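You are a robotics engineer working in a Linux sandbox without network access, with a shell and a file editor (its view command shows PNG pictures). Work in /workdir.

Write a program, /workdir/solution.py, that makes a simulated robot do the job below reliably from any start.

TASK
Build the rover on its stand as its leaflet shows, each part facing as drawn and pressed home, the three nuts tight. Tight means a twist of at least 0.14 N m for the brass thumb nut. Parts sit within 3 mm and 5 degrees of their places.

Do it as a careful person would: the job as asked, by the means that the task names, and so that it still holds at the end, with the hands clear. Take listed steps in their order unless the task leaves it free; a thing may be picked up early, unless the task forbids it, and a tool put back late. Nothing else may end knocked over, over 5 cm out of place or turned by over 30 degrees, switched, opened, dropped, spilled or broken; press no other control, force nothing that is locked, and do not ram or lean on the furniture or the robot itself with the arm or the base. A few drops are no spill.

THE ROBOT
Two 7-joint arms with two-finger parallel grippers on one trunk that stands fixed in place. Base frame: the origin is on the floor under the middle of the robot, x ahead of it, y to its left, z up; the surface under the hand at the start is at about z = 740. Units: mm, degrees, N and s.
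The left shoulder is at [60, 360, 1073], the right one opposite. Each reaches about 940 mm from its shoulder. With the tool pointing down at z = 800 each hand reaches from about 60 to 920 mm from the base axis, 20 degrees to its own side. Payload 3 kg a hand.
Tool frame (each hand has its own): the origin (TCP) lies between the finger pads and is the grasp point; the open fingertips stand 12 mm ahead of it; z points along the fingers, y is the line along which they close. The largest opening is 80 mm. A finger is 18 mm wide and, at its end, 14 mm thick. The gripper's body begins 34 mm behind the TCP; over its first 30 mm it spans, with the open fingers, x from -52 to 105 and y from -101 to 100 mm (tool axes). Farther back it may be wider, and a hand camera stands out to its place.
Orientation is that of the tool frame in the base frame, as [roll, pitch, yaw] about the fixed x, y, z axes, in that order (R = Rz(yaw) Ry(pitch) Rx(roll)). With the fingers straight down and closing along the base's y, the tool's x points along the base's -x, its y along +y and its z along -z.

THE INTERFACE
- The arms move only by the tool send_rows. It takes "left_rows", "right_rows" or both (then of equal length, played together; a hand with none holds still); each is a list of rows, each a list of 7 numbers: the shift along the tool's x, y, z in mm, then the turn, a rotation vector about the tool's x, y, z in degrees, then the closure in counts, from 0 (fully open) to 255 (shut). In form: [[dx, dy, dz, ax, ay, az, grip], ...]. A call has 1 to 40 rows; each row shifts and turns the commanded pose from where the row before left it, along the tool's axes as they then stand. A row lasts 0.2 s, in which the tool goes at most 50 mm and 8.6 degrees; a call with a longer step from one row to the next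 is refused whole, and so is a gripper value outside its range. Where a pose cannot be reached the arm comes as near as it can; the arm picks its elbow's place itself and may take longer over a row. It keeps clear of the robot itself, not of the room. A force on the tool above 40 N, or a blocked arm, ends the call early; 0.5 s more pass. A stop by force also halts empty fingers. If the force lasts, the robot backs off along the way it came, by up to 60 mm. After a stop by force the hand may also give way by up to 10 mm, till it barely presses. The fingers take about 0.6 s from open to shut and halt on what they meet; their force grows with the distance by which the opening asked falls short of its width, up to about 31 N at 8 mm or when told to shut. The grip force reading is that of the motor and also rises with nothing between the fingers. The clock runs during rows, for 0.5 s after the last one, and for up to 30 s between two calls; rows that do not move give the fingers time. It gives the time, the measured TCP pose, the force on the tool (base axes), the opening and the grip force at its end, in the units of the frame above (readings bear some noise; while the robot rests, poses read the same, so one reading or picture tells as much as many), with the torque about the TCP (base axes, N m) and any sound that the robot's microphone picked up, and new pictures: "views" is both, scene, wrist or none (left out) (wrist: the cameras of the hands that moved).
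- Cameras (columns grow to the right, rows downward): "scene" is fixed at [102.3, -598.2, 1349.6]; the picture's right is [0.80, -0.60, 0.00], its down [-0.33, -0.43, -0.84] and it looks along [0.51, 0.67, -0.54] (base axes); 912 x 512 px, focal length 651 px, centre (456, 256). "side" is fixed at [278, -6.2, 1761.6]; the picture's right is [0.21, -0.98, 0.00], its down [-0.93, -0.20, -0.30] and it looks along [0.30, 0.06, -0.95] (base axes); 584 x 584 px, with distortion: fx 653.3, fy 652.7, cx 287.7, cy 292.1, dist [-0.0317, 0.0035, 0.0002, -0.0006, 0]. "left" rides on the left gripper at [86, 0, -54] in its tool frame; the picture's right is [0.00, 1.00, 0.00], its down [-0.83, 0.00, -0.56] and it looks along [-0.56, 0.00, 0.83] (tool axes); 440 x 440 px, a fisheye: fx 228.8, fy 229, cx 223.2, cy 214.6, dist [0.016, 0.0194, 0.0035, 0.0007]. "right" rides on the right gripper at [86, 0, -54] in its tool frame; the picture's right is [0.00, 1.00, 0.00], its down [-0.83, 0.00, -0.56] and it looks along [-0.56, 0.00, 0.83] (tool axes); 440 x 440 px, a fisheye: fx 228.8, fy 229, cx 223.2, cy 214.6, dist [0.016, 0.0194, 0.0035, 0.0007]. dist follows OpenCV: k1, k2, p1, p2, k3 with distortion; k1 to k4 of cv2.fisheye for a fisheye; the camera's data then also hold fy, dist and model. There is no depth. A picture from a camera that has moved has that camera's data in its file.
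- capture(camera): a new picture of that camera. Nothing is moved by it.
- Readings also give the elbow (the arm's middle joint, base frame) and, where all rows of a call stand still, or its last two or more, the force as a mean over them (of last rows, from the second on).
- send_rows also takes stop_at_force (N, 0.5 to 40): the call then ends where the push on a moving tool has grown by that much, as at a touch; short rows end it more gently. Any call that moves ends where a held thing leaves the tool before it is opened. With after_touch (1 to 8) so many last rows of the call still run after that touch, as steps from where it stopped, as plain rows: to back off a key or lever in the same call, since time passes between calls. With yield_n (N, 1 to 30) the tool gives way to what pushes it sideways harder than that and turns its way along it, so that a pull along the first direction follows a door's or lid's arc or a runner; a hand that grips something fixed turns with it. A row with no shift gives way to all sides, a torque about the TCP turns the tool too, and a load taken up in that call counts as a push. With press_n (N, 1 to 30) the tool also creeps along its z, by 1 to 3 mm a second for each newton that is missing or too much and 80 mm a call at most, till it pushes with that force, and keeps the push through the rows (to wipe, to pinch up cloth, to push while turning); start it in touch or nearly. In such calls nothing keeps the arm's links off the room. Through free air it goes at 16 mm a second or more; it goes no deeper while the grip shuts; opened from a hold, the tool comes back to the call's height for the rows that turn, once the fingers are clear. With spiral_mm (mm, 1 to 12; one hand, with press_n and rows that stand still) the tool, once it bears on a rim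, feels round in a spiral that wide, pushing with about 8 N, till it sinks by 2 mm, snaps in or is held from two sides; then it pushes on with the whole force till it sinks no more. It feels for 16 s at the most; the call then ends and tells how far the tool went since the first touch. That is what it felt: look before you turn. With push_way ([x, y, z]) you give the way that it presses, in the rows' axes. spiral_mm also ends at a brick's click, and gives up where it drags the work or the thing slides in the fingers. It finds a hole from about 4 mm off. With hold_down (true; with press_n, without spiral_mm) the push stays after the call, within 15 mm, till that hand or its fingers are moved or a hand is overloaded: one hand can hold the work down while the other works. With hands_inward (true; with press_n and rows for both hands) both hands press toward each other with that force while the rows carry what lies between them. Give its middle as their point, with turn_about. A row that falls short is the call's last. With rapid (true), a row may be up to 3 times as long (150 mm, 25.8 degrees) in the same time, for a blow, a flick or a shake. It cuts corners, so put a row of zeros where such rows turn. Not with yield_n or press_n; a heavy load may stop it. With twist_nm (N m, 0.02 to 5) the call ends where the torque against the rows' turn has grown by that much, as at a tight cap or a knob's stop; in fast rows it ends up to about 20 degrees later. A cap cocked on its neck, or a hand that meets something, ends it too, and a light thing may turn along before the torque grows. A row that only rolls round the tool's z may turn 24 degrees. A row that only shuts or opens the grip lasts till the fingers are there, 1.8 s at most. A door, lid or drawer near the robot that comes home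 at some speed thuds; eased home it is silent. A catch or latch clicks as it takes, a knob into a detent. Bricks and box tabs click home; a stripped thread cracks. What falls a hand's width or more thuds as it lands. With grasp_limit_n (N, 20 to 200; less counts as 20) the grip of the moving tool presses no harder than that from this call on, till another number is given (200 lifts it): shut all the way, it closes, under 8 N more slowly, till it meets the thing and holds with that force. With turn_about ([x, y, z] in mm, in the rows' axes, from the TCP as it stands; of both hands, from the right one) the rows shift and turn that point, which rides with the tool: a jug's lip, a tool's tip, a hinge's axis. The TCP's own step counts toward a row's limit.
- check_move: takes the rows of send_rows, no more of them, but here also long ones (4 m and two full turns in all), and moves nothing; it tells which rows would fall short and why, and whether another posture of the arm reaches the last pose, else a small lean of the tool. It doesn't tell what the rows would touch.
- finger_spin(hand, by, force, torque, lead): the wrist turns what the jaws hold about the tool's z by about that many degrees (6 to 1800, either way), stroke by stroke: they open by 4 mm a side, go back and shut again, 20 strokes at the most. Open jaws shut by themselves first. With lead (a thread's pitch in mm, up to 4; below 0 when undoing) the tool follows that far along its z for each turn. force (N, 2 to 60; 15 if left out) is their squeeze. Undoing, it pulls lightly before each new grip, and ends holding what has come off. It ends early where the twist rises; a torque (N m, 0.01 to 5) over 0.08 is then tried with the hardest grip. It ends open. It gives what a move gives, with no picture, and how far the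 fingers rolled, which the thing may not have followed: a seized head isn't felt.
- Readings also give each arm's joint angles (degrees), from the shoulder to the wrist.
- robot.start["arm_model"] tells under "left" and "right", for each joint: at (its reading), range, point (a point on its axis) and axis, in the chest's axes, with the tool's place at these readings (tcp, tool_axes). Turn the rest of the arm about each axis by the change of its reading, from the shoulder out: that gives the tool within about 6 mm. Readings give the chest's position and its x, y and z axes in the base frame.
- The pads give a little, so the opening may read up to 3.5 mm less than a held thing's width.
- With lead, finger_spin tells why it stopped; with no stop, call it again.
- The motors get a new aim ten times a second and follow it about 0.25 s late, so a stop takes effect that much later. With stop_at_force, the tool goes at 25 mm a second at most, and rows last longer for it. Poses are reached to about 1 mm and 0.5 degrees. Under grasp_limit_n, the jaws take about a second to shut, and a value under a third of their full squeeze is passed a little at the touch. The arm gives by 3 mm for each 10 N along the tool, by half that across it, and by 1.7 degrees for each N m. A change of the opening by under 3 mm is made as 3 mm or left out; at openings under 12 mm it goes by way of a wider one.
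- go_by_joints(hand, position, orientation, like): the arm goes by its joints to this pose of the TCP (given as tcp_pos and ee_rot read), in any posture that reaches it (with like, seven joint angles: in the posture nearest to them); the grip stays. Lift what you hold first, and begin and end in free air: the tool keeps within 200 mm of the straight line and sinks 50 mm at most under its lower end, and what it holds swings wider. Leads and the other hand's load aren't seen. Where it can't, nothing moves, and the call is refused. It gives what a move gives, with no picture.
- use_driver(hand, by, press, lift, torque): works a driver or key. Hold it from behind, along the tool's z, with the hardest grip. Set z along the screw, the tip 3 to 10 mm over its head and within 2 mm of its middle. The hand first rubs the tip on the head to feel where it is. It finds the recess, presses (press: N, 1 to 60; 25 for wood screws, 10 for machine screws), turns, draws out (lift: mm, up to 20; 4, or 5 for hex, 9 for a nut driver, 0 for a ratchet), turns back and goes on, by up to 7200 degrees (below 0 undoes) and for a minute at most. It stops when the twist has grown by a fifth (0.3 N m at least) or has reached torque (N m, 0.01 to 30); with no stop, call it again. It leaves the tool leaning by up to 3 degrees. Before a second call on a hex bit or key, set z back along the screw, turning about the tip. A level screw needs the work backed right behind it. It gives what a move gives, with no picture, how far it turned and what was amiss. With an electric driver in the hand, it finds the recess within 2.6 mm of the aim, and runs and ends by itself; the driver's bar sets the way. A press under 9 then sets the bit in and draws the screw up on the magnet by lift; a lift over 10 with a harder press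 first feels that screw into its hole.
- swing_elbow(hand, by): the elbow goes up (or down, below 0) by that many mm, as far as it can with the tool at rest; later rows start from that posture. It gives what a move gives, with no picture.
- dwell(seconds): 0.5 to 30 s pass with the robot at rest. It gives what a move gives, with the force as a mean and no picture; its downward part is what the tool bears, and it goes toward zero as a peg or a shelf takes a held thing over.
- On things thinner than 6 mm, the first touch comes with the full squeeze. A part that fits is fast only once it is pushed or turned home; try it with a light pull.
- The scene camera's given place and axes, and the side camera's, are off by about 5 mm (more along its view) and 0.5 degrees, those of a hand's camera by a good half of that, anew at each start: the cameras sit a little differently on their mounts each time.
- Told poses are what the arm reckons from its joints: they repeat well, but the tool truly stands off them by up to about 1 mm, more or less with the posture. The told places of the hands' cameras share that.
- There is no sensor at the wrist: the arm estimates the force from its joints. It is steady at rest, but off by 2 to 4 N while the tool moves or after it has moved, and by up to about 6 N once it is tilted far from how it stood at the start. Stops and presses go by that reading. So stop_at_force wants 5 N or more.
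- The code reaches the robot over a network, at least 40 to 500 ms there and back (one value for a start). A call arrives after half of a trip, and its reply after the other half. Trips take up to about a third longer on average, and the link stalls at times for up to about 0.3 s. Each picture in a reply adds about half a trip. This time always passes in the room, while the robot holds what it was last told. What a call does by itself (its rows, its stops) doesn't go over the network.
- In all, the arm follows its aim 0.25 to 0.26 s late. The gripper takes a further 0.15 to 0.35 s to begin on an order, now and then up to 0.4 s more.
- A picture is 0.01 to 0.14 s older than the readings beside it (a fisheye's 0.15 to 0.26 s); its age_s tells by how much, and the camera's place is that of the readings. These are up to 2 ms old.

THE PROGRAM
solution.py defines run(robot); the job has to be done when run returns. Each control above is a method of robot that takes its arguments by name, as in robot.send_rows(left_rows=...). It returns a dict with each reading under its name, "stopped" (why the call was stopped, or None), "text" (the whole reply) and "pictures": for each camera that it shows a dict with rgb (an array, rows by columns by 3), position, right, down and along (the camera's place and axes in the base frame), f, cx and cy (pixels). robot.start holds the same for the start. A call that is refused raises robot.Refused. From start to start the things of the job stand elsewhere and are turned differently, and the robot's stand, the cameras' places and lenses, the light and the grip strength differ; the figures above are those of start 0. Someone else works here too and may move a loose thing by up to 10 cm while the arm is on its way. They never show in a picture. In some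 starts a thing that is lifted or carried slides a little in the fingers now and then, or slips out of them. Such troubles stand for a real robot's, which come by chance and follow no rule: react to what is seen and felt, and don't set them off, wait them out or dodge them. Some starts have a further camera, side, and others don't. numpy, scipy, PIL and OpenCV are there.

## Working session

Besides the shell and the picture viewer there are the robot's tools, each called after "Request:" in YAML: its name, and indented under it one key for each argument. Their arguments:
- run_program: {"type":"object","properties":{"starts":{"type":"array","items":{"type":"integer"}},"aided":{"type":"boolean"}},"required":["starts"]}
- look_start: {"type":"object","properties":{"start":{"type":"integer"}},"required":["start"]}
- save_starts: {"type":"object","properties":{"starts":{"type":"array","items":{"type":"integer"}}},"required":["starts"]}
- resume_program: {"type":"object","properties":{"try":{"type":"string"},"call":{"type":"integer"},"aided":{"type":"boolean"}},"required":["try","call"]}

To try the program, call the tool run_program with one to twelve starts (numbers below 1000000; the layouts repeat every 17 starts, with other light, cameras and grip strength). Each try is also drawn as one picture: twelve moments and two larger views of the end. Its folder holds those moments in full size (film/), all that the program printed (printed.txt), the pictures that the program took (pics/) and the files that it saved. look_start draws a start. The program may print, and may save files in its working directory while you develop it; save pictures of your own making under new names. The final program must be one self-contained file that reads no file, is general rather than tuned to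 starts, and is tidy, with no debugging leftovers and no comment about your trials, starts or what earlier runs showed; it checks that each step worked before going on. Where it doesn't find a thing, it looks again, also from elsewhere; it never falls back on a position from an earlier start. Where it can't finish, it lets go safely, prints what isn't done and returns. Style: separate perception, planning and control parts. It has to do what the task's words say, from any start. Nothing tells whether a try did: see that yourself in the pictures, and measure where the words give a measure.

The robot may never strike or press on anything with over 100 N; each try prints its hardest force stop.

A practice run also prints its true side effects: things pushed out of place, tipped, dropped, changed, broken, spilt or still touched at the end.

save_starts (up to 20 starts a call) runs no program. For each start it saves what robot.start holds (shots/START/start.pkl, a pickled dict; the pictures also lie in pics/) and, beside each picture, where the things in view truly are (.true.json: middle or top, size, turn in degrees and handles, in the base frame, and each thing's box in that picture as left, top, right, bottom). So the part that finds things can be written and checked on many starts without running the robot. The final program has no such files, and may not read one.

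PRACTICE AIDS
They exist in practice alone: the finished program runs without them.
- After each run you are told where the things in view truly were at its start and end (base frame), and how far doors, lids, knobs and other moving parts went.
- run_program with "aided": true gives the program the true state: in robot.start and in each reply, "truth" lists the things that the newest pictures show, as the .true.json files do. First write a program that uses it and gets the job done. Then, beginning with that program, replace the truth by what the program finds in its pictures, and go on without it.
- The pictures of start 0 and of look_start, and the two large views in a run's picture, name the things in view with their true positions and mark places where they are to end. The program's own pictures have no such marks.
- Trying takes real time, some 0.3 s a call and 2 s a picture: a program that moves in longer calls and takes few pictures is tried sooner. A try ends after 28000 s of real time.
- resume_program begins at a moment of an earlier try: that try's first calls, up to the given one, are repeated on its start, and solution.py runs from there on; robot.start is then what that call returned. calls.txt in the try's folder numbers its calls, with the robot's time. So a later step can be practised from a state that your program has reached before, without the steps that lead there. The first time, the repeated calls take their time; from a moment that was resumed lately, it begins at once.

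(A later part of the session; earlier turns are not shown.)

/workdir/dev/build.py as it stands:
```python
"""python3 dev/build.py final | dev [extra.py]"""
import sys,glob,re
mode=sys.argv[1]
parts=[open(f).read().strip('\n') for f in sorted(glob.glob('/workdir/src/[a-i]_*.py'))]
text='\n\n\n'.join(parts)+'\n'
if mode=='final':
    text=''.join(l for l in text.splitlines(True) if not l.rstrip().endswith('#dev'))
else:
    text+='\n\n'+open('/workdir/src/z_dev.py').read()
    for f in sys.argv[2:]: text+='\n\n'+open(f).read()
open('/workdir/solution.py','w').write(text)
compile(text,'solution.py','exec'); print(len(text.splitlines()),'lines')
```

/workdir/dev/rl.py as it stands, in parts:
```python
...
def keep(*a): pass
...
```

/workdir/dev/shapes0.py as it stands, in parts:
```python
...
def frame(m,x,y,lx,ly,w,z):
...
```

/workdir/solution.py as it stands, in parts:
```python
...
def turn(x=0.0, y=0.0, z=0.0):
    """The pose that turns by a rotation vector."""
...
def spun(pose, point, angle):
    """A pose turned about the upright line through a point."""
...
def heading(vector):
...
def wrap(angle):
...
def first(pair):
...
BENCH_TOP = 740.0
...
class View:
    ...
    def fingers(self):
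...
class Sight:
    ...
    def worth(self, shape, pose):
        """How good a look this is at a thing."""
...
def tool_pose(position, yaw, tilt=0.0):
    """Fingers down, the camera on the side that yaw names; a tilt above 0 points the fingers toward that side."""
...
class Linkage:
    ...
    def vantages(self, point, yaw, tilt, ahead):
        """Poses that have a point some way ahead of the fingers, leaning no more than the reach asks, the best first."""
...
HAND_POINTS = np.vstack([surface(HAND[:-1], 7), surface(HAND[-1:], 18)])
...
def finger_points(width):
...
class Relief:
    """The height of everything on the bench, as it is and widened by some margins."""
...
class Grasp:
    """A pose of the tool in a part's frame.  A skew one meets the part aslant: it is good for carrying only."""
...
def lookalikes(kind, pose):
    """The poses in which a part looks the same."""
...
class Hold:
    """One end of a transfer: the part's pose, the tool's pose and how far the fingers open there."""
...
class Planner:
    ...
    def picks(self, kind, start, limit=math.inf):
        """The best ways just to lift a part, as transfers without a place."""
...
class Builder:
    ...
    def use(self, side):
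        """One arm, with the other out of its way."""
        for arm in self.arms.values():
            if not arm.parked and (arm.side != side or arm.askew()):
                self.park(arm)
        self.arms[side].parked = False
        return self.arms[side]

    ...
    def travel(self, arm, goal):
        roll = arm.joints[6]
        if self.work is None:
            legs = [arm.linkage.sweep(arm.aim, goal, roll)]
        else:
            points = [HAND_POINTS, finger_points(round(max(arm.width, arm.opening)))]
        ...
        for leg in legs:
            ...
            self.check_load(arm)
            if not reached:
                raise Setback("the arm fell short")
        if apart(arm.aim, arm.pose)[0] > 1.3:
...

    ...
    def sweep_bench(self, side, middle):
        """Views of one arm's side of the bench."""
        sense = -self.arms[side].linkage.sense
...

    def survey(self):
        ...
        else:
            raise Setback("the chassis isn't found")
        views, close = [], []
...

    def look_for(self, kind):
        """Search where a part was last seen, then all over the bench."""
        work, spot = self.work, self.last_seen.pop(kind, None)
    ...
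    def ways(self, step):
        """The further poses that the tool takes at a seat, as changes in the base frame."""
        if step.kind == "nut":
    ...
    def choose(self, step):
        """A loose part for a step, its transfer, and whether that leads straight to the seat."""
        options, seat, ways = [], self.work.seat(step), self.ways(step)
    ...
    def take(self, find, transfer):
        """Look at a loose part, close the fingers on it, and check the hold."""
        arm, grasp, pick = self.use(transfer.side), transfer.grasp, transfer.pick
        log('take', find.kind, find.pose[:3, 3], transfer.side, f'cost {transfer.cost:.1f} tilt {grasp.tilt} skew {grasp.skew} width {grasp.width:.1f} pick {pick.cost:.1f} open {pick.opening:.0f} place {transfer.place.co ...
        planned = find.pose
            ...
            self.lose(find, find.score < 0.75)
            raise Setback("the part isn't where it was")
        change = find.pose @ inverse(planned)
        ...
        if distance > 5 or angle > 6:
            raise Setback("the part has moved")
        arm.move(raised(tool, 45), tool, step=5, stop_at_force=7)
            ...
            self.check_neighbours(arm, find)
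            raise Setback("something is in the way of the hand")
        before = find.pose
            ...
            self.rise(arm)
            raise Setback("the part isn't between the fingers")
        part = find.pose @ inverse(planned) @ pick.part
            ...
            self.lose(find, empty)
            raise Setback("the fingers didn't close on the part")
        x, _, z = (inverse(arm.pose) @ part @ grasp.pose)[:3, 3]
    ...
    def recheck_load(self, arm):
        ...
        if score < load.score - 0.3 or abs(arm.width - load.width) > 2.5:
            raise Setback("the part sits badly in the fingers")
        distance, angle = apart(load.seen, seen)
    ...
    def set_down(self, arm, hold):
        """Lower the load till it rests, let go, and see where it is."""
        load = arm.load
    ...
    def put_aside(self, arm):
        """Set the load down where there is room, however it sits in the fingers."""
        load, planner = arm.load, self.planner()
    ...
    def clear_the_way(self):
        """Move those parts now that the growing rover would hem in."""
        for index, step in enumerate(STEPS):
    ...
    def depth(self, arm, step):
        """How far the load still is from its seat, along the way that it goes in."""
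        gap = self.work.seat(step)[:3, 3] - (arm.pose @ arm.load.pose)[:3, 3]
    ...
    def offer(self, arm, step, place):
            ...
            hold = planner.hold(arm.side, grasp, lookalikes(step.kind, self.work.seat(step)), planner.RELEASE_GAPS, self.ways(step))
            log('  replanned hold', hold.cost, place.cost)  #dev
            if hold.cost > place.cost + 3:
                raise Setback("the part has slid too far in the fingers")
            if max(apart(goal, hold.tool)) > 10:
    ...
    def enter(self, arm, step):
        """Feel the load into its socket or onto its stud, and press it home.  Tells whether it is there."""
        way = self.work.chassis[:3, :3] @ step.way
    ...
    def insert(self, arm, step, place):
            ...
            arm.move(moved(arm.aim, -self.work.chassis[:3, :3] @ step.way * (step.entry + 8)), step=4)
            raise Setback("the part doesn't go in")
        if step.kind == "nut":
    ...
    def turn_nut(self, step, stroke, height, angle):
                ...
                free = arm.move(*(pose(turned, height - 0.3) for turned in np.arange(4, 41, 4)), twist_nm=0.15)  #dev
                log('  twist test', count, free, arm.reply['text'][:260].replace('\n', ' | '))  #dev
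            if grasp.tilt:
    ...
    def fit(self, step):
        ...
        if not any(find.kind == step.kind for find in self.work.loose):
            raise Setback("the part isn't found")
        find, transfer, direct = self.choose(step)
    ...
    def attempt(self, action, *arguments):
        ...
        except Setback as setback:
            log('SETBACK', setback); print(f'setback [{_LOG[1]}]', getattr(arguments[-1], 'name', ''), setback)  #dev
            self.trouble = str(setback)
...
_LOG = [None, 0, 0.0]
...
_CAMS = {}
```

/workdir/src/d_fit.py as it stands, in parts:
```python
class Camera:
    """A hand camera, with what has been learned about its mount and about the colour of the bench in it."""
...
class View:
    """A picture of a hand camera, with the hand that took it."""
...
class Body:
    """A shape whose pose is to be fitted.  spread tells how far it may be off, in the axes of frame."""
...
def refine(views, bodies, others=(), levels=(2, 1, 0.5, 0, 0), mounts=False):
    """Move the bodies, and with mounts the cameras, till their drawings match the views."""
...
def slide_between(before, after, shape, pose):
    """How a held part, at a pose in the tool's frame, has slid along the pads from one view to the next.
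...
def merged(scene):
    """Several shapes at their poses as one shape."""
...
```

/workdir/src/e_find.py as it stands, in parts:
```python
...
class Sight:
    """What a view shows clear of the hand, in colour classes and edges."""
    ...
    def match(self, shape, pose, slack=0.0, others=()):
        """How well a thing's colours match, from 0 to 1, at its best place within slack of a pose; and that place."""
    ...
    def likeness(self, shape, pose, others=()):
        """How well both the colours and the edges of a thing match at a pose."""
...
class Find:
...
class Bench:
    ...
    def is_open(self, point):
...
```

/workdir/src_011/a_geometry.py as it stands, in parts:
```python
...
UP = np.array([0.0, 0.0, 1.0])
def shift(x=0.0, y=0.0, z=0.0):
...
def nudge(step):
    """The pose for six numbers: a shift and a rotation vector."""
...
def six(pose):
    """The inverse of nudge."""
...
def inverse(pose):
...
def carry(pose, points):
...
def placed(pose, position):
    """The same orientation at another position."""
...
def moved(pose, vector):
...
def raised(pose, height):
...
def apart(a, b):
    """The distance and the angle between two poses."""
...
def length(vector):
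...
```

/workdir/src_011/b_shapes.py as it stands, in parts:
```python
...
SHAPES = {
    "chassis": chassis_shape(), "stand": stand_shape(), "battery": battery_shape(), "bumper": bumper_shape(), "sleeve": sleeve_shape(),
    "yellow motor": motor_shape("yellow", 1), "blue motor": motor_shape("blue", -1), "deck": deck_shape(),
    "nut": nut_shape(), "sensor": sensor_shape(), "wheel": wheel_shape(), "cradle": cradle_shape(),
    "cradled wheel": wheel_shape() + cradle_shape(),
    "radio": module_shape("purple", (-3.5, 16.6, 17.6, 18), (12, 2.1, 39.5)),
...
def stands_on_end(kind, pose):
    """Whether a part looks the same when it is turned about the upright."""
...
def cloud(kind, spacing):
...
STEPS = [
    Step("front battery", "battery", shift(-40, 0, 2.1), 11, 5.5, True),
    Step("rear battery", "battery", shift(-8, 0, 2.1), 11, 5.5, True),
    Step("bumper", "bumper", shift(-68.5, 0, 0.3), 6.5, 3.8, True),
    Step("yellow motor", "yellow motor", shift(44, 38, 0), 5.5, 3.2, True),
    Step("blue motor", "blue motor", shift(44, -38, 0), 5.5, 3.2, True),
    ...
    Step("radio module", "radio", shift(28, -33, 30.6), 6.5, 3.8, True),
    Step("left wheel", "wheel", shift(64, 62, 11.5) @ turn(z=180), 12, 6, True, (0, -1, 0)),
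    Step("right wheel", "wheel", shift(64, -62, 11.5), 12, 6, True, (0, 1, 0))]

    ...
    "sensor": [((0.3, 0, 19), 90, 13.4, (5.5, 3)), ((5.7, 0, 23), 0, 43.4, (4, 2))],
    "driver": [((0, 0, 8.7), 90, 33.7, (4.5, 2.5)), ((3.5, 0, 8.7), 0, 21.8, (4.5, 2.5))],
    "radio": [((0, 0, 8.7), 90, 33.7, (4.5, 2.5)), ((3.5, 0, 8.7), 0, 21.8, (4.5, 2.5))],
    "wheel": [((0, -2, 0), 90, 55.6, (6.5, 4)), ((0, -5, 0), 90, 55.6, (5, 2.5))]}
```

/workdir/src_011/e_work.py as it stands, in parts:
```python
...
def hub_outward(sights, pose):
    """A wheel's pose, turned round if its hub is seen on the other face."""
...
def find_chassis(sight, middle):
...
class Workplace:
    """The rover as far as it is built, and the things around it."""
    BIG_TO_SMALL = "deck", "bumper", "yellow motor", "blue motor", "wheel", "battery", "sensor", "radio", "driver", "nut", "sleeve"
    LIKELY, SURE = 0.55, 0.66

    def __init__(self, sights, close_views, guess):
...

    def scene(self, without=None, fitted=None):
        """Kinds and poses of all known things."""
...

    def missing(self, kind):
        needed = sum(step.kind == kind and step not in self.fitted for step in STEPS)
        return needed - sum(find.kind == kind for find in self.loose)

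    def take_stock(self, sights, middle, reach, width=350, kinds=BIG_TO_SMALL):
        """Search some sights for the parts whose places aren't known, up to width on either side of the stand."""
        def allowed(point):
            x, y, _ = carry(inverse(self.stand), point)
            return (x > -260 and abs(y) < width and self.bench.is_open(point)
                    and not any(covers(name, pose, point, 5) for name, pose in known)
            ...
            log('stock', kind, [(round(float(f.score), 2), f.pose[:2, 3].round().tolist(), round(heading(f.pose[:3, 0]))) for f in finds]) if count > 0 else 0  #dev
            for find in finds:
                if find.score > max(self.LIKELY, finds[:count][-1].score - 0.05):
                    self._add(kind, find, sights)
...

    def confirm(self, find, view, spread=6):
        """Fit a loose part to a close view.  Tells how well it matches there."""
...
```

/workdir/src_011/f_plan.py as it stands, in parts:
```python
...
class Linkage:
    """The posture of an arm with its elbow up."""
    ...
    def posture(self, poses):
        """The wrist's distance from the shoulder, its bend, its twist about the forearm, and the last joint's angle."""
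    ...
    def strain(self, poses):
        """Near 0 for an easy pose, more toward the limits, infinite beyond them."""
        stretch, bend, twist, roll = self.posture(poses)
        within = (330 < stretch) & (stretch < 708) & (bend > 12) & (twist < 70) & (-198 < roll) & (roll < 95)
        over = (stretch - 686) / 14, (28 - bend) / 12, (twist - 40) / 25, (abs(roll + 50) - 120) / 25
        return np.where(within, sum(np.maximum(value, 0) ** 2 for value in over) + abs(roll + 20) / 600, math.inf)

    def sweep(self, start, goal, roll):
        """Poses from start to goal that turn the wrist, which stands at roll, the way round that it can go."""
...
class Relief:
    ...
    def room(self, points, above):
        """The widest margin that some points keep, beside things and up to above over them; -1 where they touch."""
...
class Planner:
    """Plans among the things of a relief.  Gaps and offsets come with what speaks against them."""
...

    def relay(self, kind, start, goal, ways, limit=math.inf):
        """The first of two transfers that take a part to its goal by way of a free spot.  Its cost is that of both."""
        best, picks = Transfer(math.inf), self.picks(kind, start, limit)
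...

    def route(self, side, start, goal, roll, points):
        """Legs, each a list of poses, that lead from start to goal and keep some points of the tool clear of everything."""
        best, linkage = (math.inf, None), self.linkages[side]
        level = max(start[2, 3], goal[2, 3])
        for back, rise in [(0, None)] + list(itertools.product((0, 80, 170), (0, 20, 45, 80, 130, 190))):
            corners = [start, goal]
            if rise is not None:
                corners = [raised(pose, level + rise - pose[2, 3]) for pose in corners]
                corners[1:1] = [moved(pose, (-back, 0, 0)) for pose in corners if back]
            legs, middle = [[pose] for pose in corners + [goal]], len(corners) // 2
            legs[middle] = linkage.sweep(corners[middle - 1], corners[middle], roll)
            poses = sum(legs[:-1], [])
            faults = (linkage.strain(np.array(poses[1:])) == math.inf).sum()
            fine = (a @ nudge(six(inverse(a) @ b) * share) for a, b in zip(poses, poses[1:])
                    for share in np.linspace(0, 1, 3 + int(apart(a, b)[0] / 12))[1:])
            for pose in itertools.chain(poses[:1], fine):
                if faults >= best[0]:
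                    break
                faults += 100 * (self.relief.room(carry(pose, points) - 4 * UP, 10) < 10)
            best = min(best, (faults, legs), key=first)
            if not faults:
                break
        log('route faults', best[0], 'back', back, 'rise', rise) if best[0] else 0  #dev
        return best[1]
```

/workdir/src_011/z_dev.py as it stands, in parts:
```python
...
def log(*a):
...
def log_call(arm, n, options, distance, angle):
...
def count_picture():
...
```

```bash
cd /workdir; python3 - <<'EOF'
s=open('src/e_work.py').read()
s=s.replace("    LIKELY, SURE = 0.55, 0.66\n","    LIKE = 0.58\n")
a=s.index("    def scene(self"); b=s.index("    def missing(self")
s=s[:a]+'''    def scene(self, without=(), fitted=None):
        """Kinds and poses of all known things."""
        parts = [(step.kind, self.seat(step)) for step in (self.fitted if fitted is None else fitted)]
        return [("stand", self.stand), ("chassis", self.chassis)] + parts + self._unbuilt(without)

    def _unbuilt(self, without=()):
        return [("cradle", pose) for pose in self.cradles] + [(find.kind, find.pose) for find in self.loose if find not in without]

    @staticmethod
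    def _shapes_near(pose, scene):
        return [(SHAPES[kind], other) for kind, other in scene if length(other[:3, 3] - pose[:3, 3]) < 170]

    def finds(self, kind):
        return [find for find in self.loose if find.kind == kind]

'''+s[b:]
s=s.replace('''        needed = sum(step.kind == kind and step not in self.fitted for step in STEPS)
        return needed - sum(find.kind == kind for find in self.loose)''','''        return sum(step.kind == kind and step not in self.fitted for step in STEPS) - len(self.finds(kind))''')
s=s.replace('''            x, y, _ = carry(inverse(self.stand), point)
            return (x > -260 and abs(y) < width and self.bench.is_open(point)''','''            return (abs(point[1] - self.stand[1, 3]) < width and self.bench.is_open(point)''')
s=s.replace('''            for find in finds:
                if find.score > max(self.LIKELY, finds[:count][-1].score - 0.05):''','''            for find in finds[:count]:
                if find.score > self.LIKE:''')
a=s.index("    def confirm(self")
s=s[:a]+'''    def sighting(self, find, view, spread):
        """A loose part, fitted to a close view within some mm of where it was."""
        shape, sight = SHAPES[find.kind], Sight(view)
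        others = self._shapes_near(find.pose, self.scene([find]))
        guess = sight.match(shape, find.pose, spread, others)[1] if spread > 2 else find.pose
        spin = 0 if stands_on_end(find.kind, guess) else 2 * spread
        pose = refine([view], [Body(shape, guess, (spread, spread, 0, 0, 0, spin), shift(*guess[:3, 3]))], others, (2, 1, 1, 0.5, 0, 0))
        seen = Find(find.kind, hub_outward([sight], pose) if find.kind == "wheel" else pose, sight.likeness(shape, pose, others))
        log('confirm', find.kind, seen.score, six(inverse(find.pose) @ pose)[[0, 1, 5]]); keep('confirm', view, [(shape, pose)] + others)  #dev
        return seen

    def confirm(self, find, view):
        """Whether a loose part is seen near its place, which is then brought up to date."""
        seen = self.sighting(find, view, 6)
        if seen.score > self.LIKE:
            find.pose = seen.pose
        return seen.score > self.LIKE

    def at_seat(self, view, step):
        """How far from its seat, as a vector, a part is seen on the rover; None where it isn't seen there."""
        shape, seat = SHAPES[step.kind], self.seat(step)
        built = [(SHAPES["chassis"], np.eye(4))] + [(SHAPES[other.kind], other.seat) for other in self.fitted if other is not step]
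        rover = Body(merged(built), self.chassis, (0.8, 0.8, 0.4, 0.05, 0.05, 0.6))
        middle = shift(*cloud(step.kind, 12).mean(0))
        part = Body(shape, seat, (0.4, 0.4, 4, 1, 1, 0) if step.kind == "nut" else (1, 1, 1.5, 2, 2, 2), seat @ middle)
        if step.kind == "nut":
            part.step[2] = 3
            part.pose = raised(seat, 3)
        others = self._shapes_near(seat, [("stand", self.stand)] + self._unbuilt())
        refine([view], [part, rover], others, (3, 2, 1, 1, 0.5, 0, 0))
        score = Sight(view).likeness(shape, part.pose, others + [(rover.shape, rover.pose)])
        error = (part.pose @ middle - rover.pose @ step.seat @ middle)[:3, 3]
        log('seat', step.name, score, error, 'rover', rover.step); keep('seat', view, [(shape, part.pose), (rover.shape, rover.pose)] + others)  #dev
        return error if score > self.LIKE - 0.03 else None
'''
open('src/e_work.py','w').write(s)

s=open('src/b_shapes.py').read()
s=s.replace('''    "driver": [((0, 0, 8.7), 90, 33.7, (4.5, 2.5)), ((3.5, 0, 8.7), 0, 21.8, (4.5, 2.5))],
    "radio": [((0, 0, 8.7), 90, 33.7, (4.5, 2.5)), ((3.5, 0, 8.7), 0, 21.8, (4.5, 2.5))],
''','''    **dict.fromkeys(("driver", "radio"), [((x, 0, 8.7), yaw, width, (4.5, 2.5))
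                                          for x, yaw, width in ((0, 90, 33.7), (3.5, 0, 21.8), (7, 0, 21.8))]),
''')
s=s.replace("shift(64, 62, 11.5)","shift(64, 62.5, 11.5)").replace("shift(64, -62, 11.5)","shift(64, -62.5, 11.5)")
open('src/b_shapes.py','w').write(s)

s=open('src/f_plan.py').read()
s=s.replace('''        stretch, bend, twist, roll = self.posture(poses)
        within = (330 < stretch) & (stretch < 708) & (bend > 12) & (twist < 70) & (-198 < roll) & (roll < 95)
        over = (stretch - 686) / 14, (28 - bend) / 12, (twist - 40) / 25, (abs(roll + 50) - 120) / 25
''','''        stretch, bend, twist, roll = self.posture(poses)
        flange = poses[..., :3, 3] - self.FLANGE * poses[..., :3, 2] - self.shoulder
        inward = self.sense * np.degrees(np.arctan2(flange[..., 1], flange[..., 0]))
        within = (285 < stretch) & (stretch < 708) & (bend > 12) & (twist < 70) & (-198 < roll) & (roll < 95) & (inward < 56)
        over = (stretch - 686) / 14, (340 - stretch) / 40, (28 - bend) / 12, (twist - 40) / 25, (abs(roll + 50) - 120) / 25, (inward - 45) / 6
''')
a=s.index("    def route(self")
s=s[:a]+'''    def route(self, side, start, goal, roll, points):
        """Legs, each a list of poses, that lead from start to goal and keep some points of the tool clear of everything."""
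        best, linkage, floor = (math.inf, None), self.linkages[side], min(start[2, 3], goal[2, 3])
        detours = itertools.product((0, 80, 170), (0, 20, 45, 75, 110, 150, 200))
        for back, rise in sorted(detours, key=lambda detour: 2 * detour[0] + detour[1]):
            corners = [raised(pose, max(0.0, floor + rise - pose[2, 3])) for pose in (start, goal)]
            corners[1:1] = [moved(pose, (-min(back, max(0.0, pose[0, 3] - 480)), 0, 0)) for pose in corners if back]
            legs, middle = [[pose] for pose in corners + [goal]], len(corners) // 2
            legs[middle] = linkage.sweep(corners[middle - 1], corners[middle], roll)
            poses = sum(legs[:-1], [])
            faults = sum(strain == math.inf and apart(start, pose)[0] > 5 for pose, strain in zip(poses, linkage.strain(np.array(poses))))
            fine = (a @ nudge(six(inverse(a) @ b) * share) for a, b in zip(poses, poses[1:])
                    for share in np.linspace(0, 1, 3 + int(apart(a, b)[0] / 12))[1:])
            for pose in itertools.chain(poses[:1], fine):
                if faults >= best[0]:
                    break
                faults += {10: 0, 4: 3, 1.5: 10}.get(self.relief.room(carry(pose, points) - 4 * UP, 10), 100)
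            best = min(best, (faults, legs), key=first)
            if not faults:
                break
        log('route faults', best[0], 'back', back, 'rise', rise) if best[0] else 0  #dev
        return best[1]
'''
s=s.replace('''    def relay(self, kind, start, goal, ways, limit=math.inf):
        """The first of two transfers that take a part to its goal by way of a free spot.  Its cost is that of both."""''','''    def relay(self, kind, start, goal, ways=(), limit=math.inf):
        """The first of two transfers that take a part to its goal by way of a free spot.  Its cost is that of both."""''')
open('src/f_plan.py','w').write(s)
EOF
cat > src/g_arm.py <<'EOF'
# ----------------------------------------------------------------------------
# Control: one arm
# ----------------------------------------------------------------------------


class Setback(Exception):
    """Something didn't go as planned; the step can be tried again."""


class Load:
    """A part in a hand: where it came from, its pose in the tool's frame, and the view of it as it was taken."""

    def __init__(self, kind, grasp, origin, pose, view):
        self.kind, self.grasp, self.origin, self.view = kind, grasp, origin, view
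        self.pose = self.pose_as_taken = pose


class Arm:
    """One arm with its hand and camera.  aim is the pose that the rows sent so far add up to."""

    def __init__(self, robot, side):
        self.robot, self.side = robot, side
        self.linkage = Linkage(robot.start, side)
        self.camera = Camera(robot.start["pictures"][side])
        self.snapped, self.parked, self.load = False, False, None
        self._read(robot.start)
        self.aim, self.opening = self.pose.copy(), 80.0

    def _read(self, reply):
        self.reply = reply
        self.pose = shift(*reply[self.side + "_tcp_pos"])
        self.pose[:3, :3] = Rotation.from_euler("xyz", reply[self.side + "_ee_rot"], degrees=True).as_matrix()
        self.width = reply[self.side + "_gripper_width"]
        self.force = np.array(reply[self.side + "_ft_force"], float)
        self.torque = np.array(reply[self.side + "_torque"], float)
        self.joints = reply[self.side + "_joint angles"]
        self.snapped |= "snap" in reply["text"].partition("heard")[2]
        return reply

    @property
    def empty(self):
        return self.width < 2

    def _rows(self, poses, step):
        """Rows of tenths of a mm or degree, each with the aim that it leads to."""
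        rows, aim, last = [], self.aim, self.aim
        for pose in poses:
            way = six(inverse(last) @ pose)
            count = math.ceil(max(length(way[:3]) / step, length(way[3:]) / 8.3) - 0.004)
            for share in range(1, count + 1):
                row = np.round(six(inverse(aim) @ last @ nudge(way * share / count)), 1)
                aim = aim @ nudge(row)
                rows.append((row, aim))
            last = pose if count else last
        return rows

    def _send(self, rows, rest, bearing=False, **options):
        rows = rows + [(np.zeros(6), rows[-1][1] if rows else self.aim)] * rest
        for start in range(0, len(rows), 40):
            batch = rows[start:start + 40]
            grip = int(np.clip(round(255 * (1 - self.opening / 80)), 0, 255))
            numbers = [[float(value) for value in row] + [grip] for row, _ in batch]
            reply = self._read(self.robot.send_rows(**{self.side + "_rows": numbers}, **options))
            distance, angle = apart(batch[-1][1], self.pose)
            short = bool(reply["stopped"]) or (not bearing and (distance > 6 or angle > 4))
            log_call(self, len(batch), options, distance, angle)  #dev
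            self.aim = self.pose.copy() if short or "press_n" in options else batch[-1][1]
            if self.load and self.empty:
                raise Setback("the part slipped out of the fingers")
            if short:
                return False
        return True

    def move(self, *poses, step=45.0, rest=0, **options):
        """Go through the poses and stand still for some rows.  Tells whether the last pose was reached."""
        return self._send(self._rows(poses, step), rest, **options)

    def roll(self, angle):
        """Turn about the tool's own z, which may go faster than other turns."""
        count = math.ceil(abs(angle) / 23.5)
        row = np.array([0, 0, 0, 0, 0, round(angle / count, 1)])
        return self._send([(row, self.aim @ nudge(row * (n + 1))) for n in range(count)], 0)

    def rise(self, height=Planner.LOOK_HEIGHT):
        self.move(raised(self.aim, 12), raised(self.aim, height), step=12)

    def settle(self, goal, within=0.35):
        """Go to a pose in free air, then take out what the joints' friction leaves."""
        reached = self.move(goal, step=12, rest=1)
        for _ in range(2):
            if reached and max(apart(self.pose, goal)) > within:
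                self.aim = self.pose.copy()
                reached = self.move(goal, rest=1)
        return reached

    def feel(self, goal, step=3):
        """Go slowly toward a pose.  A touch counts when it is felt twice at one place.  Tells whether the way was free."""
        touched = None
        for _ in range(5):
            if self.move(goal, step=step, stop_at_force=7):
                return True
            if touched is not None and apart(touched, self.pose)[0] < 1.5:
                break
            touched = self.pose
        return False

    def spiral(self, way, force, width):
        """Feel round for a hole, pushing along a way."""
        self.move(rest=3, press_n=force, spiral_mm=width, push_way=[float(value) for value in way @ self.pose[:3, :3]])

    def push(self, way, forces):
        """Bear straight along a way with one force after another till something snaps, then ease off."""
        idle, free = self.force, True
        for force in forces:
            missing = force * way + self.force - idle
            free = self.move(moved(self.aim, 0.15 * missing + 0.22 * (missing @ way) * way), step=3, rest=1, bearing=True)
            if self.snapped or not free:
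                break
        if free:
            self.move(placed(self.aim, self.pose[:3, 3]), step=5, rest=1)

    def jaws(self, opening, rest=1):
        self.opening = opening
        self.move(rest=rest)

    def let_go(self, opening):
        held, self.load = self.width, None
        for more in 0, 3, 6:
            self.jaws(min(max(opening, held + 3) + more, 80), 2)
            if self.width > held + 1.8:
                return

    def askew(self):
        """Whether the elbow or the wrist has wandered far from its plain posture."""
        return abs(self.joints[2]) > 45 or abs(self.joints[4]) > 115

    def straighten(self):
        if abs(self.joints[2]) > 25 or abs(self.joints[4]) > 60:
            position, orientation = (self.reply[self.side + name] for name in ("_tcp_pos", "_ee_rot"))
            with contextlib.suppress(self.robot.Refused):
                self._read(self.robot.go_by_joints(hand=self.side, position=position, orientation=orientation, like=[0, -20, 0, 140, 0, 60, 0]))
                log_call(self, 0, {'joints': 1}, 0, 0)  #dev
                self.aim = self.pose.copy()

    def view(self):
        self.move(rest=1)
        reply = self.robot.capture(camera=self.side)
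        count_picture()  #dev
        return View(self.camera, reply["pictures"][self.side], self.pose, self.width)
EOF
sed -i '1i import contextlib' src/a_geometry.py; head -5 src/a_geometry.py; grep -n "joints" runs/011_*/log.txt | cut -c1-250 | head
```

```text
import contextlib
import functools
import itertools
import math

runs/011_start102/log.txt:559:[425 t=598]    . l n=0 {'go_by_joints': {'position': [369.7, 499.7, 1009.8], 'orientation': [179.8, -0.1, -165.0], 'like': [0, -30, 0, 150, 0, 60, 0]}} [ 369.5  499.6 1010. ] yaw=-165 err=0.0/0.0 w=27.5 F [2.2 0.5 0.2] T
runs/011_start102/log.txt:853:[685 t=994]    . l n=0 {'go_by_joints': {'position': [369.4, 499.9, 1009.7], 'orientation': [-179.8, -0.2, -165.0], 'like': [0, -30, 0, 150, 0, 60, 0]}} [ 369.4  500.2 1009.1] yaw=-165 err=0.0/0.0 w=27.6 F [1.8 1.6 1.4] 
runs/011_start102/log.txt:903:[729 t=1067]    . l n=0 {'go_by_joints': {'position': [370.4, 500.4, 1009.7], 'orientation': [-179.9, 0.2, -164.9], 'like': [0, -30, 0, 150, 0, 60, 0]}} [ 370.8  500.2 1009.6] yaw=-165 err=0.0/0.0 w=27.4 F [-0.7 -0.7  1.
runs/011_start103/log.txt:188:[150 t=224]    . r n=0 {'go_by_joints': {'position': [370.2, -499.8, 1009.5], 'orientation': [180.0, -0.1, 165.2], 'like': [0, -30, 0, 150, 0, 60, 0]}} [ 370.5 -499.9 1009.7] yaw=165 err=0.0/0.0 w=60.2 F [-2.2 -0.2 -0.3]
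runs/011_start104/log.txt:277:[217 t=429]    . r n=0 {'go_by_joints': {'position': [370.5, -500.3, 1010.0], 'orientation': [-179.8, 0.0, 164.8], 'like': [0, -30, 0, 150, 0, 60, 0]}} [ 370.5 -500.3 1010.3] yaw=165 err=0.0/0.0 w=35.3 F [ 1.7 -0.9 -0.4]
runs/011_start104/log.txt:969:[808 t=1476]    . r n=0 {'go_by_joints': {'position': [370.4, -500.0, 1009.9], 'orientation': [-180.0, -0.3, 165.2], 'like': [0, -30, 0, 150, 0, 60, 0]}} [ 370.2 -500.1 1009.6] yaw=165 err=0.0/0.0 w=27.4 F [ 2.4 -2.6 -0.
runs/011_start104/log.txt:1358:[1139 t=2091]    . r n=0 {'go_by_joints': {'position': [370.4, -500.3, 1009.6], 'orientation': [-179.9, -0.1, 164.9], 'like': [0, -30, 0, 150, 0, 60, 0]}} [ 370.4 -500.  1009.9] yaw=165 err=0.0/0.0 w=17.5 F [ 0.9  0.2 -
runs/011_start105/log.txt:399:[304 t=450]    . l n=0 {'go_by_joints': {'position': [369.9, 499.6, 1009.2], 'orientation': [-179.8, 0.0, -165.1], 'like': [0, -30, 0, 150, 0, 60, 0]}} [ 369.3  499.3 1009.3] yaw=-165 err=0.0/0.0 w=18.2 F [ 0.7 -1.4  2. 
runs/011_start107/log.txt:49:[48 t=100]    . r n=0 {'go_by_joints': {'position': [370.2, -499.9, 1009.5], 'orientation': [-180.0, 0.0, 165.0], 'like': [0, -30, 0, 150, 0, 60, 0]}} [ 370.2 -499.9 1010. ] yaw=165 err=0.0/0.0 w=80.0 F [ 0.2 -0.6  0.5] T
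runs/011_start107/log.txt:83:[74 t=153]    . l n=0 {'go_by_joints': {'position': [370.2, 500.5, 1010.0], 'orientation': [179.7, 0.0, -165.0], 'like': [0, -30, 0, 150, 0, 60, 0]}} [ 370.2  500.4 1009.9] yaw=-165 err=0.0/0.0 w=59.0 F [-0.1 -2.6  0.2] T
```

```bash
cd /workdir; python3 - <<'EOF'
s=open('src/g_arm.py').read()
s=s.replace('''    def rise(self, height''','''    def circle(self, centre, angle, sink=0.0, **options):
        """Turn clockwise about the upright through a point, sinking a little on the way."""
        shares = np.linspace(0, 1, math.ceil(abs(angle) / (4 if options else 8)) + 1)[1:]
        return self.move(*(raised(spun(self.aim, centre, -angle * share), -sink * share) for share in shares), **options)

    def rise(self, height''')
open('src/g_arm.py','w').write(s)
EOF
cat > src/h_job.py <<'EOF'
# ----------------------------------------------------------------------------
# Control: the job
# ----------------------------------------------------------------------------


class Builder:
    ATTEMPTS = 9
    THREAD_PITCH, TIGHT = 1.25, 0.14

    def __init__(self, robot):
        self.robot = robot
        self.arms = {side: Arm(robot, side) for side in ("left", "right")}
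        _CAMS.update({side: arm.camera for side, arm in self.arms.items()})  #dev
        self.work, self.shunned, self.last_seen, self.thread, self.trouble = None, [], {}, 0.0, ""
        self.chance = np.random.default_rng(0)

    # Moving about

    def planner(self, without=(), fitted=None):
        relief = Relief(self.work.bench, self.work.scene(without, fitted))
        return Planner({side: arm.linkage for side, arm in self.arms.items()}, relief, self.shunned)

    def use(self, side):
        """One arm, with the other out of its way."""
        for arm in self.arms.values():
            if arm.side != side or arm.askew():
                self.park(arm)
        self.arms[side].parked = False
        return self.arms[side]

    def park(self, arm):
        if not arm.parked:
            self.travel(arm, tool_pose((430, -arm.linkage.sense * 600, 1030), 180 - arm.linkage.sense * 25))
            arm.straighten()
            arm.parked = True
        return True

    def legs(self, arm, goal):
        if self.work is None:
            return [arm.linkage.sweep(arm.aim, goal, arm.joints[6])]
        points = [HAND_POINTS, finger_points(round(max(arm.width, arm.opening)))]
        points += [carry(arm.load.pose, cloud(arm.load.kind, 4))] if arm.load else []
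        return self.planner().route(arm.side, arm.aim, goal, arm.joints[6], np.vstack(points))

    def travel(self, arm, goal):
        for _ in range(3):
            if all(arm.move(*leg, step=45 if len(leg) > 1 else 30) for leg in self.legs(arm, goal)):
                if apart(arm.aim, arm.pose)[0] > 1.3:
                    arm.settle(goal, 1.3)
                return
            if length(arm.force) > 12:
                arm.rise(30)
                break
        raise Setback("the arm fell short")

    def look(self, side, point, yaw=180, tilt=15, ahead=190):
        """A list with a view of a point, or with none where the arm can't get one."""
        relief = self.work and self.planner().relief
        for pose in self.arms[side].linkage.vantages(np.asarray(point, float), yaw, tilt, ahead):
            if not relief or relief.room(carry(pose, HAND_POINTS) - 15 * UP, 10) == 10:
                arm = self.use(side)
                self.attempt(self.travel, arm, pose)
                return [arm.view()]
        return []

    def nearer_side(self, point):
        return min(self.arms, key=lambda side: length(point - self.arms[side].linkage.shoulder) + 40 * self.arms[side].parked)

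    def sides(self):
        """Both arms' names, the one at work first."""
        return sorted(self.arms, key=lambda side: self.arms[side].parked)

    # Finding things

    def sweep_bench(self, side, middle):
        """Views of one arm's side of the bench."""
        sense, spots = -self.arms[side].linkage.sense, ((-30, 100, 290), (60, 190, 190), (-140, 170, 190))
        return sum((self.look(side, (middle[0] + x, middle[1] + sense * y, BENCH_TOP), ahead=ahead) for x, y, ahead in spots), [])

    def look_for_chassis(self):
        for side, (x, y) in itertools.product(self.arms, ((650, 100), (650, 0), (560, 260))):
            spot = x, -self.arms[side].linkage.sense * y, BENCH_TOP
            for view in self.look(side, spot, ahead=290):
                guess = find_chassis(Sight(view), spot)
                if guess is not None:
                    return guess
        raise Setback("the chassis isn't found")

    def survey(self):
        guess, views, close = self.look_for_chassis(), [], []
        for side in self.sides():
            sense, wide = self.arms[side].linkage.sense, self.sweep_bench(side, guess[:3, 3])
            ways = (180 + sense * 90, 0), (180, 0), (180 - sense * 90, 20)
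            around = sum((self.look(side, guess[:3, 3], yaw, tilt, 115) for yaw, tilt in ways), [])
            views, close = views + wide + around, close + wide[:1] + around
        sights = [Sight(view) for view in views]
        self.work = Workplace(sights, close, guess)
        log('chassis', six(self.work.chassis), 'stand', six(self.work.stand), [arm.camera.mount for arm in self.arms.values()])  #dev
        self.work.take_stock(sights, self.work.stand[:3, 3], 380)
        return True

    def look_for(self, kind):
        """Search where a part was last seen, then all over the bench."""
        work, spot = self.work, self.last_seen.pop(kind, None)
        missing = work.missing(kind)
        if spot is not None:
            spot, side, sights = np.r_[spot[:2], BENCH_TOP], self.nearer_side(spot), []
            for yaw, ahead in (180, 190), (110, 150), (250, 150):
                sights += [Sight(view) for view in self.look(side, spot, yaw, 10, ahead)]
                if len(sights) > 1:
                    work.take_stock(sights, spot, 190, 440, [kind])
                if work.missing(kind) < missing:
                    return
        middle, views = work.stand[:3, 3] + np.r_[self.chance.uniform(-30, 30, 2), 0], []
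        for side in self.sides():
            sense = -self.arms[side].linkage.sense
            views += self.sweep_bench(side, middle)
            for x, y, yaw in (-140, 20, 180), (20, 100, 180 - sense * 70), (-30, 300, 180):
                views += self.look(side, (middle[0] + x, middle[1] + sense * y, BENCH_TOP), yaw, 10, 150)
        work.take_stock([Sight(view) for view in views], middle, 450, 440)

    def lose(self, find, impostor=False):
        self.work.loose.remove(find)
        self.last_seen[find.kind] = find.pose[:3, 3]
        if impostor:
            self.work.impostors.append((find.kind, find.pose))

    def check_neighbours(self, arm, find):
        view = arm.view()
        sight = Sight(view)
        for other in self.work.loose[:]:
            near = other is not find and apart(other.pose, find.pose)[0] < 200
            if near and sight.worth(SHAPES[other.kind], other.pose) > 0 and not self.work.confirm(other, view):
                self.lose(other)

    # Taking, carrying and setting down

    def ways(self, step):
        """The further poses that the tool takes at a seat, as changes in the base frame."""
        if step.kind == "nut":
            return [spun(np.eye(4), self.work.seat(step)[:3, 3], angle) for angle in (-30, -60)]
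        return [shift(*-self.work.way(step) * (step.entry + 8))] if step.kind == "wheel" else []

    def choose(self, step):
        """A loose part for a step, its transfer, and whether that leads straight to the seat."""
        options, seat, ways = [], self.work.seat(step), self.ways(step)
        for find in sorted(self.work.finds(step.kind), key=lambda find: -find.score):
            doubt, planner = 20 * max(0.0, 0.72 - find.score), self.planner([find])
            limit = min([cost for cost, *_ in options], default=math.inf) - doubt
            transfer = planner.transfer(step.kind, find.pose, seat, ways, limit)
            options.append((transfer.cost + doubt, find, transfer, planner))
        _, find, transfer, planner = min(options, key=first)
        if transfer.cost > 3 and step.kind != "wheel" and not find.relayed:
            relay = planner.relay(step.kind, find.pose, seat, ways, transfer.cost - 2)
            if relay.cost < math.inf:
                return find, relay, False
        return find, transfer, True

    def take(self, find, transfer):
        """Look at a loose part, close the fingers on it, and check the hold."""
        arm, grasp, pick, planned = self.use(transfer.side), transfer.grasp, transfer.pick, find.pose
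        log('take', find.kind, find.pose[:3, 3], transfer.side, f'cost {transfer.cost:.1f} tilt {grasp.tilt} skew {grasp.skew} width {grasp.width:.1f} pick {pick.cost:.1f} open {pick.opening:.0f} place {transfer.place.cost:.1f}', np.round(arm.linkage.posture(pick.tool)), np.round(arm.linkage.posture(transfer.place.tool)))  #dev
        arm.opening = pick.opening
        self.travel(arm, raised(pick.tool, Planner.LOOK_HEIGHT))
        if not self.work.confirm(find, arm.view()):
            self.lose(find, find.score < 0.7)
            raise Setback("the part isn't where it was")
        change, (distance, angle) = find.pose @ inverse(planned), apart(planned, find.pose)
        if distance > 5 or angle > 6:
            raise Setback("the part has moved")
        tool = change @ pick.tool
        arm.move(raised(tool, 42), step=8)
        if not arm.feel(tool, 5) and apart(arm.pose, tool)[0] > 3:
            self.shunned.append(tool)
            arm.rise()
            self.check_neighbours(arm, find)
            raise Setback("something is in the way of the hand")
        seen = self.work.sighting(find, arm.view(), 2)
        if seen.score < 0.45 or apart(seen.pose, find.pose)[0] > 5.5:
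            self.shunned.append(tool)
            arm.rise()
            raise Setback("the part isn't between the fingers")
        arm.jaws(0, 2)
        if arm.empty or not (grasp.skew or -2.8 < arm.width - grasp.width < 1.2):
            self.shunned.append(tool)
            self.lose(find, arm.empty and find.score < 0.7)
            arm.let_go(pick.opening)
            arm.rise()
            raise Setback("the fingers didn't close on the part")
        x, _, z = (inverse(arm.pose) @ change @ pick.part @ grasp.pose)[:3, 3]
        load = Load(find.kind, grasp, find.pose, shift(x, 0, z) @ inverse(grasp.pose), arm.view())
        keep('taken', load.view, [(SHAPES[load.kind], load.view.tool @ load.pose)])  #dev
        self.work.loose.remove(find)
        arm.load = load
        arm.rise(35)
        return arm

    def check_hold(self, arm):
        """See whether the load has slid in the fingers, and by how much."""
        load, view = arm.load, arm.view()
        slide, score = slide_between(load.view, view, SHAPES[load.kind], load.pose_as_taken)
        load.pose = slide @ load.pose_as_taken
        log('  slide', six(shift(z=-7) @ slide @ shift(z=7))[[0, 2, 4]], 'score', score, 'width', view.width, load.view.width); keep('hover', view, [(SHAPES[load.kind], view.tool @ load.pose)])  #dev
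        if score < 0.18 or abs(view.width - load.view.width) > 2.5:
            raise Setback("the part sits badly in the fingers")

    def set_down(self, arm, hold):
        """Lower the load till it rests, let go, and see where it is."""
        find = Find(arm.load.kind, hold.part, 0.9)
        self.travel(arm, raised(hold.tool, 30))
        arm.feel(raised(hold.tool, -6), 4)
        arm.let_go(max(hold.opening, arm.width + 6))
        find.relayed = True
        self.work.loose.append(find)
        arm.rise()
        view = arm.view()
        if not self.work.confirm(find, view):
            self.lose(find)
            self.work.take_stock([Sight(view)], find.pose[:3, 3], 60, 440, [find.kind])

    def put_aside(self, arm):
        """Set the load down where there is room, however it sits in the fingers."""
        load, planner = arm.load, self.planner()
        grasp = Grasp(inverse(load.pose), arm.width + 1, 0, 0, 0)
        stops = [load.origin] if load.kind == "wheel" else [load.origin] + sum(planner.stops(load.kind), [])
        hold = min((planner.hold(arm.side, grasp, lookalikes(load.kind, stop), planner.PICK_GAPS) for stop in stops), key=price)
        if hold.cost == math.inf:
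            hold = Hold(0, load.origin, load.origin @ load.grasp.pose, arm.width + 10)
        self.set_down(arm, hold)

    def move_away(self, find):
        """Take a loose part to a free spot from which it can be fitted later."""
        step = [step for step in STEPS if step.kind == find.kind][-1]
        relay = self.planner([find]).relay(find.kind, find.pose, self.work.seat(step))
        log('move away', find.kind, relay.cost)  #dev
        if relay.cost < math.inf:
            self.set_down(self.take(find, relay), relay.place)
        return relay.cost < math.inf

    def clear_the_way(self):
        """Move those parts now that the growing rover would hem in."""
        turns = {step.kind: index for index, step in enumerate(STEPS) if step.kind not in ("battery", "wheel")}
        for find in self.work.loose[:]:
            if find in self.work.loose and find.kind in turns and apart(find.pose, self.work.stand)[0] < 200:
                if not self.planner([find], STEPS[:turns[find.kind]]).picks(find.kind, find.pose, 7):
                    self.attempt(self.move_away, find)

    def unblock(self, find):
        """Move a neighbour that keeps the hand from a part; failing that, have the part looked at afresh."""
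        others = [other for other in self.work.loose if other is not find and other.kind != "wheel"]
        for other in sorted(others, key=lambda other: apart(other.pose, find.pose)[0])[:3]:
            if self.planner([find, other]).picks(find.kind, find.pose) and self.move_away(other):
                return
        self.lose(find, find.score < 0.7)

    # Fitting parts

    def depth(self, arm, step):
        """How far the load still is from its seat, along the way that it goes in."""
        return (self.work.seat(step) - arm.pose @ arm.load.pose)[:3, 3] @ self.work.way(step)

    def offer(self, arm, step, place):
        """Bring the load just before its seat, allowing for how it sits in the fingers."""
        way, hover = self.work.way(step), step.entry + (8 if step.kind == "wheel" else 14)
        goal = place.part @ inverse(arm.load.pose)
        if apart(arm.aim, goal)[0] > hover + 6 or apart(arm.aim, goal)[1] > 5:
            self.travel(arm, moved(goal, -way * hover))
        self.check_hold(arm)
        goal = place.part @ inverse(arm.load.pose)
        if max(apart(goal, place.tool)) > 3:
            grasp, planner = Grasp(inverse(arm.load.pose), arm.load.grasp.width, 0, 0, 0), self.planner()
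            hold = planner.hold(arm.side, grasp, lookalikes(step.kind, self.work.seat(step)), planner.RELEASE_GAPS, self.ways(step))
            log('  replanned hold', hold.cost, place.cost)  #dev
            if hold.cost > place.cost + 3:
                raise Setback("the part has slid too far in the fingers")
            place, goal = hold, hold.tool
            if max(apart(arm.aim, moved(goal, -way * hover))) > 10:
                self.travel(arm, moved(goal, -way * hover))
        arm.move(moved(goal, -way * hover))
        if not arm.feel(moved(goal, -way * (step.entry + 3)), 4) and self.depth(arm, step) > step.entry + 4.5:
            arm.move(moved(goal, -way * hover), step=6)
            raise Setback("something is in the way of the part")
        arm.settle(moved(goal, -way * (step.entry + 3)))
        return place

    def enter(self, arm, step):
        """Feel the load into its socket or onto its stud, and press it home.  Tells whether it is there."""
        way = self.work.way(step)
        for _ in range(2):
            arm.feel(moved(arm.aim, way * (self.depth(arm, step) + 3)))
            log('  felt', step.name, self.depth(arm, step))  #dev
            if self.depth(arm, step) > step.inside - 0.5 and not arm.snapped:
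                arm.spiral(way, 14 if step.snaps else 8, 3.5)
                log('  spiral', step.name, self.depth(arm, step), 'lateral', six(inverse(self.work.seat(step)) @ arm.pose @ arm.load.pose)[:3], arm.snapped)  #dev
            depth = self.depth(arm, step)
            if step.snaps and (depth < step.inside + 1.2 or arm.snapped):
                arm.push(way, (14, 20, 24, 28, 31, 31))
                log('  pressed', step.name, self.depth(arm, step), arm.snapped)  #dev
                return arm.snapped
            if depth < step.inside or depth > step.entry - 3:
                return depth < step.inside
        return False

    def insert(self, arm, step, place):
        arm.snapped, way = False, self.work.way(step)
        for _ in range(3):
            place = self.offer(arm, step, place)
            if self.enter(arm, step):
                break
            arm.feel(moved(arm.aim, way * (self.depth(arm, step) - step.entry - 8)), 4)
        else:
            raise Setback("the part doesn't go in")
        if step.kind == "nut":
            self.thread = step.entry
            arm.move(raised(arm.aim, -1.5))
            arm.circle((arm.pose @ arm.load.pose)[:3, 3], 60)
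        arm.let_go(place.opening)
        self.work.fitted.append(step)
        arm.rise()

    def fit(self, step):
        """Take a part to its seat, or at least one stage nearer."""
        for kind in list(self.last_seen):
            if self.work.missing(kind) > 0:
                self.look_for(kind)
        if not self.work.finds(step.kind):
            self.look_for(step.kind)
        if not self.work.finds(step.kind):
            raise Setback("the part isn't found")
        find, transfer, direct = self.choose(step)
        if transfer.cost == math.inf:
            self.unblock(find)
            raise Setback("there is no way to take the part")
        arm = self.take(find, transfer)
        if direct:
            self.insert(arm, step, transfer.place)
        else:
            self.set_down(arm, transfer.place)

    def check_seat(self, step):
        """How far a fitted part is seen from its seat.  If it isn't there but lies elsewhere, it counts as loose again."""
        work, side, seat = self.work, self.sides()[0], self.work.seat(step)[:3, 3]
        error = work.at_seat(self.arms[side].view(), step)
        for view in self.look(self.nearer_side(seat), seat, ahead=110) if error is None else ():
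            error = work.at_seat(view, step)
        if error is None:
            known = len(work.finds(step.kind))
            work.fitted.remove(step)
            self.last_seen[step.kind] = seat
            self.attempt(self.look_for, step.kind)
            if len(work.finds(step.kind)) > known:
                raise Setback("the part didn't stay in its place")
            work.fitted.append(step)
            raise Setback("the part isn't seen in its place")
        return error

    def tighten(self, step):
        """Run a nut down stroke by stroke, and on till it has borne the twist asked for three times running."""
        centre = self.work.seat(step)[:3, 3]
        stroke = self.planner().stroke(centre)
        if stroke.cost == math.inf:
            raise Setback("there is no way to turn the nut")
        log('stroke', stroke.cost, stroke.side, stroke.grasp.tilt, stroke.start, stroke.arc)  #dev
        arm, grasp, firm = self.use(stroke.side), stroke.grasp, 0
        start = shift(*centre) @ turn(z=stroke.start) @ grasp.pose

        def swing(angle, sink=0.0):
            if grasp.tilt:
                arm.circle(centre, angle, sink)
            else:
                arm.move(raised(arm.aim, -sink / 2))
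                arm.roll(angle)

        def level():
            return np.clip(self.thread - 0.7, 0, None)

        arm.opening = grasp.width + 6
        self.travel(arm, raised(start, level() + 25))
        free, self.thread = arm.feel(raised(start, level()), 4), max(self.thread, 0)
        while free and self.thread > -6:
            arm.settle(raised(start, level()), 0.6)
            arm.jaws(0)
            if abs(arm.width - grasp.width + 1) > 2:
                break
            if self.thread <= 0:
                firm = 0 if arm.circle(centre, 40, 0.3, twist_nm=self.TIGHT) else firm + 1
                log('  twist test', firm)  #dev
            turned, arc = wrap(heading(start[:3, 1]) - heading(arm.aim[:3, 1])), min(stroke.arc, 90) if firm else stroke.arc
            height, self.thread = level(), self.thread - self.THREAD_PITCH * arc / 360
            swing(max(arc - turned, 5), height - level() + 0.3)
            held = arm.torque[2]  #dev
            arm.let_go(grasp.width + 6)
            log('  twist', held - arm.torque[2], 'thread', self.thread)  #dev
            if firm == 3:
                arm.rise()
                return
            swing(-arc)
        arm.let_go(grasp.width + 6)
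        arm.rise()
        raise Setback("the nut doesn't get tight")

    def finish(self, step):
        """Check a fitted part, and do up a nut."""
        self.check_seat(step)
        if step.kind == "nut":
            self.tighten(step)
            self.thread = self.check_seat(step)[2]
            if self.thread > 3.5:
                raise Setback("the nut isn't down")
        return True

    # The whole job

    def attempt(self, action, *arguments):
        """What an action gives, or None after a setback."""
        try:
            return action(*arguments)
        except (Setback, self.robot.Refused) as setback:
            log('SETBACK', setback); print(f'setback [{_LOG[1]}]', getattr(arguments[-1] if arguments else 0, 'name', ''), setback)  #dev
            self.trouble = str(setback)
            return None

    def empty_hands(self):
        for arm in self.arms.values():
            for _ in range(3):
                if arm.load and not arm.empty:
                    self.attempt(self.put_aside, arm)
            if arm.load:
                self.last_seen[arm.load.kind], arm.load = arm.pose[:3, 3], None
                if not arm.empty:
                    arm.feel(placed(arm.aim, np.r_[arm.aim[:2, 3], BENCH_TOP]), 5)
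                    arm.let_go(arm.width + 10)
                    arm.rise()

    def do(self, step):
        """Whether a step has been done and checked."""
        checks = 3 if step.kind == "nut" else 1
        for _ in range(self.ATTEMPTS):
            self.empty_hands()
            if step not in self.work.fitted:
                self.attempt(self.fit, step)
            if step in self.work.fitted:
                if self.attempt(self.finish, step):
                    return True
                checks -= step in self.work.fitted
                if not checks:
                    break
        return False

    def build(self):
        if any(self.attempt(self.survey) for _ in range(2)):
            self.clear_the_way()
            for step in STEPS:
                log('=====', step.name)  #dev
                if not self.do(step):
                    if step not in self.work.fitted:
                        break
                    print(f"Not sure of the {step.name}: {self.trouble}.")
                log('DONE', step.name, True)  #dev
        left = [step.name for step in STEPS if self.work is None or step not in self.work.fitted]
        if left:
            print(f"Not done: {', '.join(left)} ({self.trouble}).")
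        self.empty_hands()
        for side in self.sides():
            self.attempt(self.park, self.arms[side])


def run(robot):
    Builder(robot).build()
EOF
python3 - <<'EOF'
s=open('/workdir/src/e_work.py').read()
s=s.replace('''    def scene(self, without''','''    def way(self, step):
        return self.chassis[:3, :3] @ step.way

    def scene(self, without''')
open('/workdir/src/e_work.py','w').write(s)
s=open('/workdir/src/h_job.py').read()
s=s.replace('''                if not self.planner([find], STEPS[:turns[find.kind]]).picks(find.kind, find.pose, 7):
                    self.attempt(self.move_away, find)
''','''                if not self.planner([find], STEPS[:turns[find.kind]]).picks(find.kind, find.pose, 7):
                    self.attempt(self.move_away, find)
                    self.empty_hands()
''')
open('/workdir/src/h_job.py','w').write(s)
EOF
python3 dev/build.py dev; python3 -m pyflakes solution.py 2>&1 | head
```

```text
2050 lines
python3.13: No module named pyflakes
```

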